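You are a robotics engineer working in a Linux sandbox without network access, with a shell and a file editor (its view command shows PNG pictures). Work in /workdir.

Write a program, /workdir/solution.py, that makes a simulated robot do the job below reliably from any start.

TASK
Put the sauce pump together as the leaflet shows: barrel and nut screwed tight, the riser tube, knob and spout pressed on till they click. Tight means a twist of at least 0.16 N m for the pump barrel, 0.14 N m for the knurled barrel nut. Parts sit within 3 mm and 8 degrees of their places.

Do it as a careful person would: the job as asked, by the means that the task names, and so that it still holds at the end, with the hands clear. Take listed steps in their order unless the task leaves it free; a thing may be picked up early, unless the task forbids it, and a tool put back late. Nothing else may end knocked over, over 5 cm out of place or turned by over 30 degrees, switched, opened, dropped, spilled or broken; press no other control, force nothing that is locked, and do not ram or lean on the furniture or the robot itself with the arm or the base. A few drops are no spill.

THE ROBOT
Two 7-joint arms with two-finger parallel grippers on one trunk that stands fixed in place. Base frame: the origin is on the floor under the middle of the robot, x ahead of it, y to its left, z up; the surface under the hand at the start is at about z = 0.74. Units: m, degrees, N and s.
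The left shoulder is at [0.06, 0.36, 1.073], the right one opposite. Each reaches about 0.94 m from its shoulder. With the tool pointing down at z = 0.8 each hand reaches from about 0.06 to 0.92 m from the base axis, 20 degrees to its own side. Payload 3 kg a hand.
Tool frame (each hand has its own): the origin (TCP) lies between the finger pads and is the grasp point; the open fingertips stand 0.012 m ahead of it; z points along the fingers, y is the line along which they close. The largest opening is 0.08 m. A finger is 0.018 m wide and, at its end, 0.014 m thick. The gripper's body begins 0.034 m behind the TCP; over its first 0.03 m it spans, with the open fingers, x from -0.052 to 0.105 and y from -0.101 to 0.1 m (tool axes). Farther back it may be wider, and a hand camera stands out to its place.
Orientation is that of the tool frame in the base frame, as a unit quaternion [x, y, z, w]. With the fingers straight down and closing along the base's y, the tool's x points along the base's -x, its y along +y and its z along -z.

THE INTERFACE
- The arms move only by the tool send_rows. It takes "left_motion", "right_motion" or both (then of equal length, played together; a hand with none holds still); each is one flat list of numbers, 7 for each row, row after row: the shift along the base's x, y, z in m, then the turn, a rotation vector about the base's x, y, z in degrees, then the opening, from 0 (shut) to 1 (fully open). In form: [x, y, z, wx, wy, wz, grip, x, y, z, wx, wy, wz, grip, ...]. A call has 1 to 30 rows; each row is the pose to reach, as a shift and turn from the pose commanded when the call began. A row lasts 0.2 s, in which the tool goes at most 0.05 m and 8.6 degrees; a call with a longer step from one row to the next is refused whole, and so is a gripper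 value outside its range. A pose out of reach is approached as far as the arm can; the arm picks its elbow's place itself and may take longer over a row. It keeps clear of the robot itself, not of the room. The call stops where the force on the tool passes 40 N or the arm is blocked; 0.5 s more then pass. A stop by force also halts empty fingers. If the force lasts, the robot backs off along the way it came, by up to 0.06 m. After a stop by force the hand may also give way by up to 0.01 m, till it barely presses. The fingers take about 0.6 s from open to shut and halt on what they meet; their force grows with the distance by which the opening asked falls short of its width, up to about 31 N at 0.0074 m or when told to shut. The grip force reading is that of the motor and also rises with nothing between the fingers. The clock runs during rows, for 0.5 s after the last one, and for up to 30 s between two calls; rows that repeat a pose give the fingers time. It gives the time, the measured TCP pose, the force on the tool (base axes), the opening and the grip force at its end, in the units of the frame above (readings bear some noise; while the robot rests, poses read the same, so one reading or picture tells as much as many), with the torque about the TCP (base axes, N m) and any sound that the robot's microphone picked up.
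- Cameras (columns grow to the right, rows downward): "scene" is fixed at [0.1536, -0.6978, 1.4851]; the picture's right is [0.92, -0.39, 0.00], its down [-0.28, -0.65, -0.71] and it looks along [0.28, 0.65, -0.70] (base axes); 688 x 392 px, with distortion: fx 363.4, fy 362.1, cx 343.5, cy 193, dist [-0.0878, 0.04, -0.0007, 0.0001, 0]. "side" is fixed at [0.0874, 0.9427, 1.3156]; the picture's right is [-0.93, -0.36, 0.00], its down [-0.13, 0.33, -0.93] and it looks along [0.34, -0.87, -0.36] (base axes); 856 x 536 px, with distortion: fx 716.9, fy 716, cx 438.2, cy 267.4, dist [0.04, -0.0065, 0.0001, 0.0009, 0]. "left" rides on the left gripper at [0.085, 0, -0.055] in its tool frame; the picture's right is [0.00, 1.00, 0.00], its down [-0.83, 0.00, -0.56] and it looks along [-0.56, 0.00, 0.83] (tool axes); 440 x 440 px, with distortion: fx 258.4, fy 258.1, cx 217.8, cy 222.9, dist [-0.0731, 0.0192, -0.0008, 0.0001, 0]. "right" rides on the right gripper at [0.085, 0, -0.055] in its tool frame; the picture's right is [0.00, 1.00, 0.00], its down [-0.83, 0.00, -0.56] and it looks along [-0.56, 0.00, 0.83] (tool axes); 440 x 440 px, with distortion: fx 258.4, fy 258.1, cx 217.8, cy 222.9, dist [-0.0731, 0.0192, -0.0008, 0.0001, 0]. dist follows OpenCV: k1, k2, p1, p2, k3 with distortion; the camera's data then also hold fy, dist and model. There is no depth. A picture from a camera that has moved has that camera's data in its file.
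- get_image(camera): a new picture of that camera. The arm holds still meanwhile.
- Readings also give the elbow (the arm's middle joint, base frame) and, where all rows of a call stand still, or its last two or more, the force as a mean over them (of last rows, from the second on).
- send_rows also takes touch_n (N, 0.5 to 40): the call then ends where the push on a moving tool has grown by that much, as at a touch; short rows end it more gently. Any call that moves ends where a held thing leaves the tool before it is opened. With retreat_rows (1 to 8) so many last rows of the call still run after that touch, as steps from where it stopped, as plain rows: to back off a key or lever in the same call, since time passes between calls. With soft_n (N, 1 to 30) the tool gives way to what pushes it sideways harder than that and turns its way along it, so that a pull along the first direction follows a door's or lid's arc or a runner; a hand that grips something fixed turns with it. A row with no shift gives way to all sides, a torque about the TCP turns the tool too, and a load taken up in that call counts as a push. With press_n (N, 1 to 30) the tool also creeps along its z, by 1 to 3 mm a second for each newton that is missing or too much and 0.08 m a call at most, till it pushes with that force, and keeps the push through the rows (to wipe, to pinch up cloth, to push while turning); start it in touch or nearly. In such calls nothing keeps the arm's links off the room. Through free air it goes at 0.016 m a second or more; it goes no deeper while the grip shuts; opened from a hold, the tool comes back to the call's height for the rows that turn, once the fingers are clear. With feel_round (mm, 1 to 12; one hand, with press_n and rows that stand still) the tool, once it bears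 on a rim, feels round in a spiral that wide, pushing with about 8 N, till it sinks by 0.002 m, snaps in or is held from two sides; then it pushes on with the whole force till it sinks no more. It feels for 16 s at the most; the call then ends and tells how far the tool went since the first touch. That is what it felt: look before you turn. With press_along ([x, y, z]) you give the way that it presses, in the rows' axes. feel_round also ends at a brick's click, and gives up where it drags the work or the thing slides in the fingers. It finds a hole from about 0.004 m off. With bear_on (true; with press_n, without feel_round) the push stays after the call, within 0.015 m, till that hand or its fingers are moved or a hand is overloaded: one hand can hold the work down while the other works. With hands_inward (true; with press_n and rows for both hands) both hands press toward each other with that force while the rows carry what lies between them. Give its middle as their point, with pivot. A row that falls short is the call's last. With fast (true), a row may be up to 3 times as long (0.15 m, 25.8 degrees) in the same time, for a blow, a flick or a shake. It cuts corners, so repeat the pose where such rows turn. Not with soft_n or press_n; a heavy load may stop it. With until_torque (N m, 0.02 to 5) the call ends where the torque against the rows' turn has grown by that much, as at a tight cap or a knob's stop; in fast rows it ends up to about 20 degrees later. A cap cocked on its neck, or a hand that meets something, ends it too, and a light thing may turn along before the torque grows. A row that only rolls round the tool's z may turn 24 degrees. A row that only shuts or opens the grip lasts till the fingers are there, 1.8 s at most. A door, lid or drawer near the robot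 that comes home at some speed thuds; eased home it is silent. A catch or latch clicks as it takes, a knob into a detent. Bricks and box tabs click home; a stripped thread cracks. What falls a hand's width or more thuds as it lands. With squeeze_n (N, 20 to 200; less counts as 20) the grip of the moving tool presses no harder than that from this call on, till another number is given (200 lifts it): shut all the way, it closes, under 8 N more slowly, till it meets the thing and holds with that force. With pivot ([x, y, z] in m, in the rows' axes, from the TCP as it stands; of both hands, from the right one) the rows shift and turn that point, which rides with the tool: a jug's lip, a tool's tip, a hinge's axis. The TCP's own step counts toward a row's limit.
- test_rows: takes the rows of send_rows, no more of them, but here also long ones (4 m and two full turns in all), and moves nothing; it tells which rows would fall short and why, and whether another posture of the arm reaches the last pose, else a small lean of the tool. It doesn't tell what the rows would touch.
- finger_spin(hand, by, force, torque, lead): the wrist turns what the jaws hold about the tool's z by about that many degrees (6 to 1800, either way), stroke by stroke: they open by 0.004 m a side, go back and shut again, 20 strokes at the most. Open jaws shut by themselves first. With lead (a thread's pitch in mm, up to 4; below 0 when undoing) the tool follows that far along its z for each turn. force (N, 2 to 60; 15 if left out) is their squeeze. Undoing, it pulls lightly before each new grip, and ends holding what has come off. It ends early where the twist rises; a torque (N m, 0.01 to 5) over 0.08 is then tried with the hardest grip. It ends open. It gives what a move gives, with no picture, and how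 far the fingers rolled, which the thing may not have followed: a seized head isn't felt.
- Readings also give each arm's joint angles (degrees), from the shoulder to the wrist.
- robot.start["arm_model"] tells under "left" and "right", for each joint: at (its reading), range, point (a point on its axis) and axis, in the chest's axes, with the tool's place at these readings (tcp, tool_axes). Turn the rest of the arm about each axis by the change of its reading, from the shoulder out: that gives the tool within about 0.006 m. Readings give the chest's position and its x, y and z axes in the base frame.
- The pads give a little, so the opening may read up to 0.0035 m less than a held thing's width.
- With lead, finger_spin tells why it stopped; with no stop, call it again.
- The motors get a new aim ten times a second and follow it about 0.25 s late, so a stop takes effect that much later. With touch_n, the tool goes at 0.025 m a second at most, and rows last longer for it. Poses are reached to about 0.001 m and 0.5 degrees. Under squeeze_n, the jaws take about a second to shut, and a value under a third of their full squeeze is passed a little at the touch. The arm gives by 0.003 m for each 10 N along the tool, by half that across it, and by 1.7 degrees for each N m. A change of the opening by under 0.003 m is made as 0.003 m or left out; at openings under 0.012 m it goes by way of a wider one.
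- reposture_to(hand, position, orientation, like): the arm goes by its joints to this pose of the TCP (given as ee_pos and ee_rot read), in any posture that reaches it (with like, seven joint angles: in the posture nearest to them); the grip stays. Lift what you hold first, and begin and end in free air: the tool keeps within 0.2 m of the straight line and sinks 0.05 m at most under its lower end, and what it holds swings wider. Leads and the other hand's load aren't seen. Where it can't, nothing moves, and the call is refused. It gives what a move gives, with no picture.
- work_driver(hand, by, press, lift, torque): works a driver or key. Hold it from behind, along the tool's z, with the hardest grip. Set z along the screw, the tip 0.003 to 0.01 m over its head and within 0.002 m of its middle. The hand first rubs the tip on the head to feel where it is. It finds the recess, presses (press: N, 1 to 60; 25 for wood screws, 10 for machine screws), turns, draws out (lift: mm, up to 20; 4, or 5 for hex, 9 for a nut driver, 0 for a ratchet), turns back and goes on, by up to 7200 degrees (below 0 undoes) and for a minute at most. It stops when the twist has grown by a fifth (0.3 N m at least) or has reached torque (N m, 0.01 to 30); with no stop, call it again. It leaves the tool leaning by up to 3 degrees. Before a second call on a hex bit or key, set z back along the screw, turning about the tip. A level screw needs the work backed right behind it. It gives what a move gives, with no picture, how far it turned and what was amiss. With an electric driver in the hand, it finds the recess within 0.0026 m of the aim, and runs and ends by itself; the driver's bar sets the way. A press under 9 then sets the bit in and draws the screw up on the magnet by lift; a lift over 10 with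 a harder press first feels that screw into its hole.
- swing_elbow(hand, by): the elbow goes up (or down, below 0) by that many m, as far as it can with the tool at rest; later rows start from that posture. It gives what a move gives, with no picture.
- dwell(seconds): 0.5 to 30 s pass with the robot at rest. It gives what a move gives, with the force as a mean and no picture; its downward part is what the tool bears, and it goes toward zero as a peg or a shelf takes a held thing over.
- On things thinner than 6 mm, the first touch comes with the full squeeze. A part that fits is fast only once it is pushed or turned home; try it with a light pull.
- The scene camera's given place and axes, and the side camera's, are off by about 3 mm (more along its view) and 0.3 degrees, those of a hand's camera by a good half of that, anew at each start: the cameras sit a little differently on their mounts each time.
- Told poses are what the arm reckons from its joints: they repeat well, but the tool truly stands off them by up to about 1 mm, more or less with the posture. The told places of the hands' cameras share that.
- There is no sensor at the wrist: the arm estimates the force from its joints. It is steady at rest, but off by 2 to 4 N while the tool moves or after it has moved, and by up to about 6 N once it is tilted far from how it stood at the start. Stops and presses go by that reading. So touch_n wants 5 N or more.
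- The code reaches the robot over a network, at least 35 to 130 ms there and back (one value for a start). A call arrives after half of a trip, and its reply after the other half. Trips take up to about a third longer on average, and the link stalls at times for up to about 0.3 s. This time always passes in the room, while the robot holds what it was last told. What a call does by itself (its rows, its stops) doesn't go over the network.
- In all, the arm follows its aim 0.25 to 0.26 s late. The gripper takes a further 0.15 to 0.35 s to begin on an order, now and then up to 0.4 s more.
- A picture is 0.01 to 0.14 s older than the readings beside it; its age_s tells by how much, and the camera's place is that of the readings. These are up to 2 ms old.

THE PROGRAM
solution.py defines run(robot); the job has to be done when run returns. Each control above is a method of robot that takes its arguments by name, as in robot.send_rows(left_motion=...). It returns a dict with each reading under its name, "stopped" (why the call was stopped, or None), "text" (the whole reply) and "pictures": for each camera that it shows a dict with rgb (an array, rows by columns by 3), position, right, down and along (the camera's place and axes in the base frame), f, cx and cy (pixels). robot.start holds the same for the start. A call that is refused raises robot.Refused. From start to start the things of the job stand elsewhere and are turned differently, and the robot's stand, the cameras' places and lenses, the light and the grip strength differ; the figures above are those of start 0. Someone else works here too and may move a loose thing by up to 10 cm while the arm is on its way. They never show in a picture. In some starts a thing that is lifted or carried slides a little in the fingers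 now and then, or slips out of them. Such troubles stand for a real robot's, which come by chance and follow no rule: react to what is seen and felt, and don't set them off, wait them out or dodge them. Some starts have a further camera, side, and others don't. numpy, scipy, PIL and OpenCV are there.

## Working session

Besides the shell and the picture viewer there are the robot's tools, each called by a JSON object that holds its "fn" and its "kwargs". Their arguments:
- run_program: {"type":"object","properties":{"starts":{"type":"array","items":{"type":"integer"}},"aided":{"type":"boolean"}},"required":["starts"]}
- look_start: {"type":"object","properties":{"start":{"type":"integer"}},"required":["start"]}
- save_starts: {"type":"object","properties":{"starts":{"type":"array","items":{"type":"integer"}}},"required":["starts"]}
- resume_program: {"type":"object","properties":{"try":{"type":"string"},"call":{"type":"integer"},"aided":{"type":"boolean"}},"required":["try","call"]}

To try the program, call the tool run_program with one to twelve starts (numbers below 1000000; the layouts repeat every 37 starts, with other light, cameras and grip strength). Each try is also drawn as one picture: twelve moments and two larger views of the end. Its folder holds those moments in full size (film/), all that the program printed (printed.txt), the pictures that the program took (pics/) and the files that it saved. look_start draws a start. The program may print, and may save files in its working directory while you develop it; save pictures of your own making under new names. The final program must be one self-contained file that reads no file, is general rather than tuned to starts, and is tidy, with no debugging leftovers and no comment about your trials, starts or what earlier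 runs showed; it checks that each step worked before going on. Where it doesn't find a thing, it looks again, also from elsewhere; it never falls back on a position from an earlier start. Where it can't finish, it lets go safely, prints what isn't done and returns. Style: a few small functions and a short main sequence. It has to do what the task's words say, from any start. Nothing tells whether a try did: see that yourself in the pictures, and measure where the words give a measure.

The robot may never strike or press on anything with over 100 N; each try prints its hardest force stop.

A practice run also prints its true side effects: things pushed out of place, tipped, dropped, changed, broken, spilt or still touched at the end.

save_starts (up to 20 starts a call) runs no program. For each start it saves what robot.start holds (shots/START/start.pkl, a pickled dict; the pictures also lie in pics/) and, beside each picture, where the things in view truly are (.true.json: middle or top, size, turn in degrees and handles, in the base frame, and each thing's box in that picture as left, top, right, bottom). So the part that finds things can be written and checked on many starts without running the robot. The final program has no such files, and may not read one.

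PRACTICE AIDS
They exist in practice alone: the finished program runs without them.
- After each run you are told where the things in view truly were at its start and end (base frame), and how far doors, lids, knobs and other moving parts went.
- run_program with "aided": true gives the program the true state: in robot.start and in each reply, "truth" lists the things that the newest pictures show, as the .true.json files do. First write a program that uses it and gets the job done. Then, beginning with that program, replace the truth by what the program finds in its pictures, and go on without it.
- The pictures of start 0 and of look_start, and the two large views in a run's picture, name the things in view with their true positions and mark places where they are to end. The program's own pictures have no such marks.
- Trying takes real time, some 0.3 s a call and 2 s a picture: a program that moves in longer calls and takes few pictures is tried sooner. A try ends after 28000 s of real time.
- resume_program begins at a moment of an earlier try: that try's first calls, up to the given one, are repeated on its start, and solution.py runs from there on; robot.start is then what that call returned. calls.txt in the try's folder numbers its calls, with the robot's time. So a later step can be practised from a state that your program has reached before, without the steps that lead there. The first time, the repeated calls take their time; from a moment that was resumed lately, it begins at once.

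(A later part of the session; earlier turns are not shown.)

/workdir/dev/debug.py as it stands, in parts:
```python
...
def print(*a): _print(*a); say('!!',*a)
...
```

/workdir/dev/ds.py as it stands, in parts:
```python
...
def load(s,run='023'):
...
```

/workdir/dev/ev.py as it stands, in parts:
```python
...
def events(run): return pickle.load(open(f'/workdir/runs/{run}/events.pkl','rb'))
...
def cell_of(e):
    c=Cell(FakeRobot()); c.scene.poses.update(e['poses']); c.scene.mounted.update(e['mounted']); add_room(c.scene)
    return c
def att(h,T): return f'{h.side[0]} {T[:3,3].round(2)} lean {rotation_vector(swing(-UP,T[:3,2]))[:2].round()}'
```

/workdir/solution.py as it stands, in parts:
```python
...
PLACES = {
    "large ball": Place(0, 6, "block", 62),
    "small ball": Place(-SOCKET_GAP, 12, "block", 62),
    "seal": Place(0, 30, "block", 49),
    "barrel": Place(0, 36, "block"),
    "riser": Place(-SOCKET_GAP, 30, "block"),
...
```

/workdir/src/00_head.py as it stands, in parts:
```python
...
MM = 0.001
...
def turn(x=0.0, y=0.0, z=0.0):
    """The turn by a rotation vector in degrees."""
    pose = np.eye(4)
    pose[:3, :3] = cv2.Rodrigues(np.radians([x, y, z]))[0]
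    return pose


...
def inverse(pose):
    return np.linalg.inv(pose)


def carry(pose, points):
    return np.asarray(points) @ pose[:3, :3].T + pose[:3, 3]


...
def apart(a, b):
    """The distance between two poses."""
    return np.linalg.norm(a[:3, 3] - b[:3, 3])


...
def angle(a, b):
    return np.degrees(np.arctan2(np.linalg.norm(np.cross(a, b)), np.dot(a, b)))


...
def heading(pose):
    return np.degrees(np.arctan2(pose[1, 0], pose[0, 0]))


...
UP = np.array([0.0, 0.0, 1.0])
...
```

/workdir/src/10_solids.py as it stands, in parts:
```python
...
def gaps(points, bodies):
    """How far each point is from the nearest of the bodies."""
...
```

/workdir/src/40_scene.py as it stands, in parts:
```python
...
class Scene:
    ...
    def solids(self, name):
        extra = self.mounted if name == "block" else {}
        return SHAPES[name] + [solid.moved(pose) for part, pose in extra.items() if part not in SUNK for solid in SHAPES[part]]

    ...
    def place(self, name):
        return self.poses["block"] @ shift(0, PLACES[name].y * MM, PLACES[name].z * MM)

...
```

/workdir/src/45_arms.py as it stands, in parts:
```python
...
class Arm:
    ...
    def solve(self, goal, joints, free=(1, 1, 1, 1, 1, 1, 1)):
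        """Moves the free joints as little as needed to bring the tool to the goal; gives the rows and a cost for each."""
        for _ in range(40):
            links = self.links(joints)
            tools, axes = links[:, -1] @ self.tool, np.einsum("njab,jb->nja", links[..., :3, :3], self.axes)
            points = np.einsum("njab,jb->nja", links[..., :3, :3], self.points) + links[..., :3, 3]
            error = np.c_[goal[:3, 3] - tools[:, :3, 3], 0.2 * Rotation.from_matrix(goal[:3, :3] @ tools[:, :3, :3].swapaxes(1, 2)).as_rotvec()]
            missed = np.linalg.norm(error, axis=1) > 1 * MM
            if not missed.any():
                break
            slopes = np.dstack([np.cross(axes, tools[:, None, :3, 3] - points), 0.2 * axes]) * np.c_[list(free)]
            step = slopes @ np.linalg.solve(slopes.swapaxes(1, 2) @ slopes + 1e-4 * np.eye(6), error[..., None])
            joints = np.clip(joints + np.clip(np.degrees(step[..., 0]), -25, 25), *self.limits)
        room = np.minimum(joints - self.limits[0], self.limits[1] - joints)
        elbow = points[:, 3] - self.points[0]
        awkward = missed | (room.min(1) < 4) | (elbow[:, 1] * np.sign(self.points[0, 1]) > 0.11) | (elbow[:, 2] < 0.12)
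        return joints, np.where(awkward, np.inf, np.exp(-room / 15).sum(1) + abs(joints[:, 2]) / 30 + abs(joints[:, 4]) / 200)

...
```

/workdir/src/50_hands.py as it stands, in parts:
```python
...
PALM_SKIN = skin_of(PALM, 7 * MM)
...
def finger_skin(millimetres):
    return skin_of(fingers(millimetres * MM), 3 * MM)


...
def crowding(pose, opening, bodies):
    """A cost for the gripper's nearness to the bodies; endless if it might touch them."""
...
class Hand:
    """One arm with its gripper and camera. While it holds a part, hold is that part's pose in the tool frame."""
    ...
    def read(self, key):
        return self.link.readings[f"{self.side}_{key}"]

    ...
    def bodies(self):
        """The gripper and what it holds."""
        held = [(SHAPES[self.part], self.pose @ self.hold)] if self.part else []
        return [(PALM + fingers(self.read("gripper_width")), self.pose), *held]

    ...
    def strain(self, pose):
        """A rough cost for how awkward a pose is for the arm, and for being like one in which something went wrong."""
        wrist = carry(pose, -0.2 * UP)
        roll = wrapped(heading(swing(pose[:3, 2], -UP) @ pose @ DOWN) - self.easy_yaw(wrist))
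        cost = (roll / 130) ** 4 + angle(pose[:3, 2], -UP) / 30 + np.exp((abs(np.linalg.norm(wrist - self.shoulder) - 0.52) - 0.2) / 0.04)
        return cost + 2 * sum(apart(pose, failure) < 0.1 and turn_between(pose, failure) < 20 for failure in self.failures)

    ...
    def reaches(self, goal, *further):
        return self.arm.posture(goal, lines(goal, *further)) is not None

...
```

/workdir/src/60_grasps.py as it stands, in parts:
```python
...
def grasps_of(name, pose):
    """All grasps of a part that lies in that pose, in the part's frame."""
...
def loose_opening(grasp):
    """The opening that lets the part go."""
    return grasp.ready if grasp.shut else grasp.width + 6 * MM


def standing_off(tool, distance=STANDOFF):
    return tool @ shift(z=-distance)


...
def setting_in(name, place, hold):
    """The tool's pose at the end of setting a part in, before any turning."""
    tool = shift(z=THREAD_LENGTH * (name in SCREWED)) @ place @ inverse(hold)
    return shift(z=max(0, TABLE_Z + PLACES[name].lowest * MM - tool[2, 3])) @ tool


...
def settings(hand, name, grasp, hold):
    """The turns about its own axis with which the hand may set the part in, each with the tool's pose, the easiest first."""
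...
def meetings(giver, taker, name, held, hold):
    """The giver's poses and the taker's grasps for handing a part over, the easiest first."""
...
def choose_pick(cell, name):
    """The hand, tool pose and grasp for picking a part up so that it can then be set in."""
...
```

```bash
cd /workdir; sed -i 's/(elbow\[:, 2\] < 0.12)/(elbow[:, 2] < 0)/' src/45_arms.py; cat > dev/why.py <<'E'
exec(open('/workdir/dev/ev.py').read())
Hand.check_grip=lambda h:None
def state(run,n):
    f=sorted(glob.glob(f'/workdir/runs/{run}/state_*.pkl'),key=lambda f:int(f.split('_')[-1][:-4]))[0]
    c=cell_of(pickle.load(open(f,'rb'))); s=c.scene
    for e in events(run):
        if e['kind']=='find' and e['span']<0.1 and e['result'][1]>0.36 and e['name'] not in ('barrel',) and apart(e['result'][0],s.poses.get(e['name'],np.eye(4)))<0.02: s.poses[e['name']]=e['result'][0]
    for m in PLACES:
        if m==n: break
        s.mounted[m]=inverse(s.poses['block'])@s.place(m); s.poses.pop(m,None)
    return c
def why(run,n):
    c=state(run,n); s=c.scene; P=s.poses[n]; print('==',run,n,P[:3,3].round(3),'axis',P[:3,2].round(2),'x',P[:3,0].round(2))
    try: h,T,g=choose_pick(c,n); print('  ok',att(h,T),g.cost,g.width); return
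    except Trouble: pass
    rows=[]
    for g in grasps_of(n,P):
        T=P@g.pose
        if angle(T[:3,2],-UP)<50:
            tips={k:gaps(carry(T,finger_skin(round(g.ready/MM))),[(s.solids(k),p)]).min()/MM-1 for k,p in s.poses.items() if k!=n}
            palm={k:gaps(carry(T,PALM_SKIN),[(s.solids(k),p)]).min()/MM-2.5 for k,p in s.poses.items() if k!=n}
            a,b=min(tips,key=tips.get),min(palm,key=palm.get); rows.append((min(tips[a],palm[b]),a,tips[a],b,palm[b],g,T))
    rows.sort(key=lambda r:-r[0]); print('  free:',sum(r[0]>0 for r in rows),'of',len(rows))
    for m,a,ta,b,pb,g,T in rows[:4]:
        print(f'   tips {a} {ta:.1f} palm {b} {pb:.1f} cost {g.cost:.1f} w {g.width*1000:.0f}',att(c.hands[0],T)[2:],'reach',[h.reaches(standing_off(T),T) for h in c.hands],'standoff',crowding(standing_off(T),g.ready,s.bodies(n))<np.inf,
              'onward',[len(settings(h,n,g,inverse(g.pose)) if g.final else meetings(h,h.other,n,g,inverse(g.pose))) for h in c.hands])
if __name__=='__main__':
    for a in sys.argv[1:]: why(*a.split(':'))
E
python3 dev/why.py 025_start1:spout 027_start5:spout 027_start12:spout "027_start7:large ball" "027_start7:small ball" 027_start{4,7,8,10,11,12}:riser
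```

```text
== 025_start1 spout [ 0.503 -0.516  0.753] axis [ 0.86  0.51 -0.02] x [ 0.51 -0.86 -0.08]
  free: 4 of 504
   tips lid board 0.8 palm table 27.5 cost 8.2 w 11 [ 0.5  -0.46  0.77] lean [4. 2.] reach [False, True] standoff True onward [0, 0]
   tips lid board 0.8 palm table 27.5 cost 8.2 w 11 [ 0.5  -0.46  0.77] lean [4. 2.] reach [False, True] standoff True onward [0, 0]
   tips lid board 0.8 palm table 27.5 cost 6.7 w 11 [ 0.5  -0.46  0.77] lean [4. 2.] reach [False, True] standoff True onward [0, 0]
   tips lid board 0.8 palm table 27.5 cost 6.7 w 11 [ 0.5  -0.46  0.77] lean [4. 2.] reach [False, True] standoff True onward [0, 0]
== 027_start5 spout [ 0.679 -0.437  0.753] axis [0.15 0.99 0.02] x [ 0.98 -0.16  0.1 ]
  free: 0 of 456
   tips lid board -2.7 palm table 19.8 cost 8.2 w 11 [ 0.63 -0.41  0.76] lean [13. -9.] reach [False, False] standoff True onward [0, 0]
   tips lid board -2.7 palm table 19.8 cost 8.2 w 11 [ 0.63 -0.41  0.76] lean [13. -9.] reach [False, True] standoff True onward [0, 0]
   tips lid board -3.0 palm table 16.6 cost 8.6 w 11 [ 0.63 -0.41  0.76] lean [18.  8.] reach [False, True] standoff True onward [0, 0]
   tips lid board -3.0 palm table 16.6 cost 8.6 w 11 [ 0.63 -0.41  0.76] lean [18.  8.] reach [False, True] standoff True onward [0, 0]
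== 027_start12 spout [ 0.533 -0.473  0.751] axis [ 0.84 -0.39  0.39] x [-0.47 -0.87  0.13]
  free: 136 of 504
   tips table 10.7 palm table 27.5 cost 8.2 w 11 [ 0.58 -0.44  0.76] lean [-4.  3.] reach [False, True] standoff True onward [0, 0]
   tips table 10.7 palm table 27.5 cost 8.2 w 11 [ 0.58 -0.44  0.76] lean [-4.  3.] reach [False, True] standoff True onward [0, 0]
   tips table 10.7 palm table 27.5 cost 6.7 w 11 [ 0.58 -0.44  0.76] lean [-4.  3.] reach [False, True] standoff True onward [0, 0]
   tips table 10.7 palm table 27.5 cost 6.7 w 11 [ 0.58 -0.44  0.76] lean [-4.  3.] reach [False, True] standoff True onward [0, 0]
== 027_start7 large ball [0.439 0.116 0.76 ] axis [0. 0. 1.] x [-0.41 -0.91  0.  ]
  free: 48 of 48
   tips barrel board 11.7 palm spring 16.2 cost 0.0 w 22 [0.44 0.12 0.78] lean [-0.  0.] reach [True, True] standoff True onward [0, 0]
   tips barrel board 11.7 palm spring 12.8 cost 0.0 w 22 [0.44 0.12 0.78] lean [-0.  0.] reach [True, True] standoff True onward [0, 0]
   tips barrel board 11.5 palm spring 12.5 cost 0.0 w 22 [0.44 0.12 0.78] lean [-0.  0.] reach [True, True] standoff True onward [0, 0]
   tips barrel board 11.5 palm spring 16.0 cost 0.0 w 22 [0.44 0.12 0.78] lean [-0.  0.] reach [True, True] standoff True onward [0, 0]
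== 027_start7 small ball [0.44  0.045 0.761] axis [-0. -0.  1.] x [1.   0.03 0.  ]
  free: 48 of 48
   tips barrel board 8.1 palm spring 20.6 cost 0.0 w 16 [0.44 0.05 0.78] lean [ 0. -0.] reach [True, True] standoff True onward [0, 0]
   tips barrel board 8.1 palm spring 20.6 cost 0.0 w 16 [0.44 0.05 0.78] lean [ 0. -0.] reach [True, True] standoff True onward [0, 0]
   tips barrel board 8.0 palm table 27.5 cost 0.0 w 16 [0.44 0.05 0.78] lean [ 0. -0.] reach [True, True] standoff True onward [0, 0]
   tips barrel board 8.0 palm spring 27.1 cost 0.0 w 16 [0.44 0.05 0.78] lean [ 0. -0.] reach [True, True] standoff True onward [0, 0]
== 027_start4 riser [0.829 0.195 0.748] axis [-0.29 -0.93  0.23] x [ 0.96 -0.28  0.05]
  free: 0 of 456
   tips barrel board -4.9 palm plunger -2.1 cost 8.9 w 22 [0.81 0.14 0.77] lean [  1. -15.] reach [True, False] standoff False onward [0, 0]
   tips barrel board -4.9 palm plunger -2.1 cost 8.9 w 22 [0.81 0.14 0.77] lean [  1. -15.] reach [True, False] standoff False onward [12, 12]
   tips barrel board -5.9 palm plunger -2.1 cost 7.5 w 22 [0.81 0.14 0.77] lean [  1. -15.] reach [True, False] standoff False onward [0, 0]
   tips barrel board -5.9 palm plunger -2.1 cost 7.5 w 22 [0.81 0.14 0.77] lean [  1. -15.] reach [True, False] standoff False onward [12, 12]
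== 027_start7 riser [0.658 0.124 0.764] axis [ 0.51 -0.86  0.05] x [0.86 0.51 0.05]
  free: 0 of 504
   tips barrel board -2.8 palm barrel board 26.4 cost 6.0 w 22 [0.67 0.1  0.77] lean [-3. -2.] reach [True, True] standoff True onward [12, 12]
   tips barrel board -2.8 palm barrel board 26.4 cost 6.0 w 22 [0.67 0.1  0.77] lean [-3. -2.] reach [True, True] standoff True onward [12, 12]
   tips barrel board -2.8 palm leaflet 3.7 cost 8.5 w 22 [0.69 0.08 0.77] lean [-10.  11.] reach [False, False] standoff True onward [12, 12]
   tips barrel board -2.8 palm leaflet 3.7 cost 8.5 w 22 [0.69 0.08 0.77] lean [-10.  11.] reach [True, False] standoff True onward [12, 12]
== 027_start8 riser [0.672 0.245 0.75 ] axis [ 0.27 -0.96  0.06] x [0.86 0.27 0.43]
  free: 0 of 504
   tips table -3.3 palm leaflet 2.0 cost 8.9 w 22 [0.68 0.22 0.76] lean [-25.   8.] reach [True, False] standoff True onward [12, 12]
   tips table -3.3 palm leaflet 2.0 cost 8.9 w 22 [0.68 0.22 0.76] lean [-25.   8.] reach [True, False] standoff True onward [12, 12]
   tips leaflet -4.8 palm leaflet 2.0 cost 7.5 w 22 [0.68 0.22 0.76] lean [-25.   8.] reach [True, False] standoff True onward [12, 12]
   tips leaflet -4.8 palm leaflet 2.0 cost 7.5 w 22 [0.68 0.22 0.76] lean [-25.   8.] reach [True, False] standoff True onward [12, 12]
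== 027_start10 riser [0.803 0.17  0.75 ] axis [-0.71 -0.66  0.24] x [ 0.69 -0.73  0.03]
  ok l [0.76 0.13 0.77] lean [ 3. -3.] 7.45 0.022
== 027_start11 riser [0.838 0.097 0.752] axis [ 0.13 -0.99  0.03] x [0.91 0.13 0.39]
  free: 4 of 504
   tips barrel board 0.3 palm leaflet 16.5 cost 8.9 w 22 [0.84 0.07 0.76] lean [-19.  -3.] reach [False, False] standoff True onward [12, 12]
   tips barrel board 0.3 palm leaflet 16.5 cost 8.9 w 22 [0.84 0.07 0.76] lean [-19.  -3.] reach [False, False] standoff True onward [12, 12]
   tips barrel board 0.3 palm leaflet 15.4 cost 8.0 w 22 [0.84 0.07 0.76] lean [-19.  -3.] reach [False, False] standoff True onward [12, 12]
   tips barrel board 0.3 palm barrel board 13.6 cost 8.0 w 22 [0.84 0.07 0.76] lean [-19.  -3.] reach [False, False] standoff True onward [12, 12]
== 027_start12 riser [0.758 0.035 0.764] axis [ 0.43  0.9  -0.1 ] x [-0.88  0.44  0.17]
  free: 0 of 456
   tips barrel board -4.5 palm barrel board -0.7 cost 8.5 w 22 [0.77 0.06 0.77] lean [-11. -11.] reach [True, False] standoff True onward [12, 12]
   tips barrel board -4.5 palm barrel board -0.7 cost 8.5 w 22 [0.77 0.06 0.77] lean [-11. -11.] reach [True, False] standoff True onward [12, 12]
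   tips barrel board -5.4 palm barrel board 5.4 cost 8.9 w 22 [0.77 0.06 0.77] lean [  5. -18.] reach [True, True] standoff True onward [12, 12]
   tips barrel board -5.4 palm barrel board 5.4 cost 8.9 w 22 [0.77 0.06 0.77] lean [  5. -18.] reach [True, True] standoff True onward [12, 12]
```

```bash
cd /workdir; grep -v "hardest press" runs/027_start7/log.txt | sed -n 1,18p | cut -c1-200; python3 - <<'E'
exec(open('/workdir/dev/why.py').read().split("if __name__")[0])
c=state('027_start7','large ball'); s=c.scene
for k,p in s.poses.items(): print(k,p[:3,3].round(3),round(heading(p)),round(angle(p[:3,2],UP)))
g=next(grasps_of('large ball',s.poses['large ball']))
for sp in range(0,180,30):
    T=setting_in('large ball',s.place('large ball')@turn(z=sp),inverse(g.pose))
    print(sp,{k:round(gaps(carry(T,PALM_SKIN),[(s.solids(k),p)]).min()*1000) for k,p in s.poses.items() if gaps(carry(T,PALM_SKIN),[(s.solids(k),p)]).min()<0.01},{k:round(gaps(carry(T,finger_skin(28)),[(s.solids(k),p)]).min()*1000,1) for k,p in s.poses.items() if gaps(carry(T,finger_skin(28)),[(s.solids(k),p)]).min()<0.01})
c=state('027_start12','spout'); s=c.scene
g=next(grasps_of('spout',s.poses['spout']))
for g in grasps_of('spout',s.poses['spout']):
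  if g.final and g.cost<1:
    T=setting_in('spout',s.place('spout'),inverse(g.pose))
    print(att(c.hands[0],T),[round(h.strain(T),1) for h in c.hands],crowding(T,loose_opening(g),s.bodies('spout')))
E
```

```text
[19 19s 37r]  lens [-0.71 -0.1  -2.73]
[34 38s 67r]  lens [-0.41 -0.5   0.93]
[34 38s 71r]   leaflet 0.6
[34 38s 77r]  find block 0.33 share 0.55 err [0.5 1.  1.3] tilt 0.0/0 yaw 0.0
[34 38s 85r]  find seal 0.33 share 0.65 err [ 0.6 -0.2  0.4] tilt 0.0/0
[34 38s 94r]  find barrel 0.33 share 0.36 err [-2.6 -0.1  2.2] tilt 0.0/0
[34 38s 102r]  find plunger 0.33 share 0.63 err [ 1.5 -0.4  1.8] tilt 0.0/0
[34 38s 109r]  find spring 0.33 share 0.4 err [ 0.2 -0.4  0.7] tilt 0.0/0
[34 38s 119r]  find riser 0.33 share 0.41 err [ 0.1  0.  -0.6] tilt 86.9/86
[34 38s 125r]  find large ball 0.33 share 0.49 err [1.7 0.6 2.1] tilt 0.0/0
[34 38s 132r]  find small ball 0.33 share 0.49 err [0.3 0.2 1.7] tilt 0.0/0
[34 38s 139r]  find yellow collar 0.33 share 0.7 err [-0.3 -0.  -2.4] tilt 0.0/0
[34 38s 148r]  find green collar 0.33 share 0.69 err [-1.  -0.2 -3. ] tilt 0.0/0
[34 38s 158r]  find lid 0.33 share 0.63 err [ 0.4  0.  -3. ] tilt 0.0/0 yaw 0.3
[34 38s 163r]  find knob 0.33 share 0.81 err [-0.4  0.3 -2.4] tilt 0.0/0
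[34 38s 174r]  find nut 0.33 share 0.76 err [ 0.   0.3 -3.2] tilt 0.0/0
[34 38s 187r]  find spout 0.33 share 0.31 err [ 1.7  0.9 -0.4] tilt 86.0/90
[34 38s 187r] == large ball
table [ 0.556 -0.325  0.738] 0 0
barrel board [0.555 0.115 0.74 ] 0 0
lid board [ 0.556 -0.325  0.738] 0 0
leaflet [ 0.756 -0.108  0.739] 0 0
block [ 0.51  -0.089  0.741] 2 0
seal [0.446 0.183 0.762] 89 0
barrel [0.652 0.175 0.756] -151 0
plunger [0.39  0.253 0.742] 52 0
spring [0.514 0.105 0.753] 15 0
riser [0.658 0.124 0.764] 31 87
large ball [0.439 0.116 0.76 ] -114 0
small ball [0.44  0.045 0.761] 2 0
yellow collar [ 0.52  -0.335  0.751] 97 0
green collar [ 0.37  -0.38   0.737] -16 0
lid [ 0.655 -0.296  0.762] 0 0
knob [ 0.476 -0.264  0.751] -58 0
nut [ 0.545 -0.26   0.75 ] -42 0
spout [ 0.441 -0.373  0.76 ] 106 86
wall [ 0.556 -0.325  0.738] 0 0
0 {} {'block': np.float64(0.7)}
30 {} {'block': np.float64(0.7)}
60 {} {'block': np.float64(0.7)}
90 {} {'block': np.float64(0.7)}
120 {} {'block': np.float64(0.7)}
150 {} {'block': np.float64(0.7)}
l [ 0.59 -0.08  0.92] lean [ 0. -0.] [np.float64(0.8), np.float64(0.1)] 3.7675943126641096
l [ 0.59 -0.08  0.92] lean [ 0. -0.] [np.float64(0.7), np.float64(0.7)] 3.7675943126641096
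l [ 0.59 -0.08  0.92] lean [ 0. -0.] [np.float64(0.9), np.float64(0.1)] 3.570193403293305
l [ 0.59 -0.08  0.92] lean [ 0. -0.] [np.float64(0.6), np.float64(0.2)] 3.5701934032933416
l [ 0.59 -0.08  0.92] lean [ 0. -0.] [np.float64(0.8), np.float64(0.5)] 3.5701934032933087
l [ 0.59 -0.08  0.92] lean [ 0. -0.] [np.float64(0.6), np.float64(1.0)] 3.5701934032933034
```

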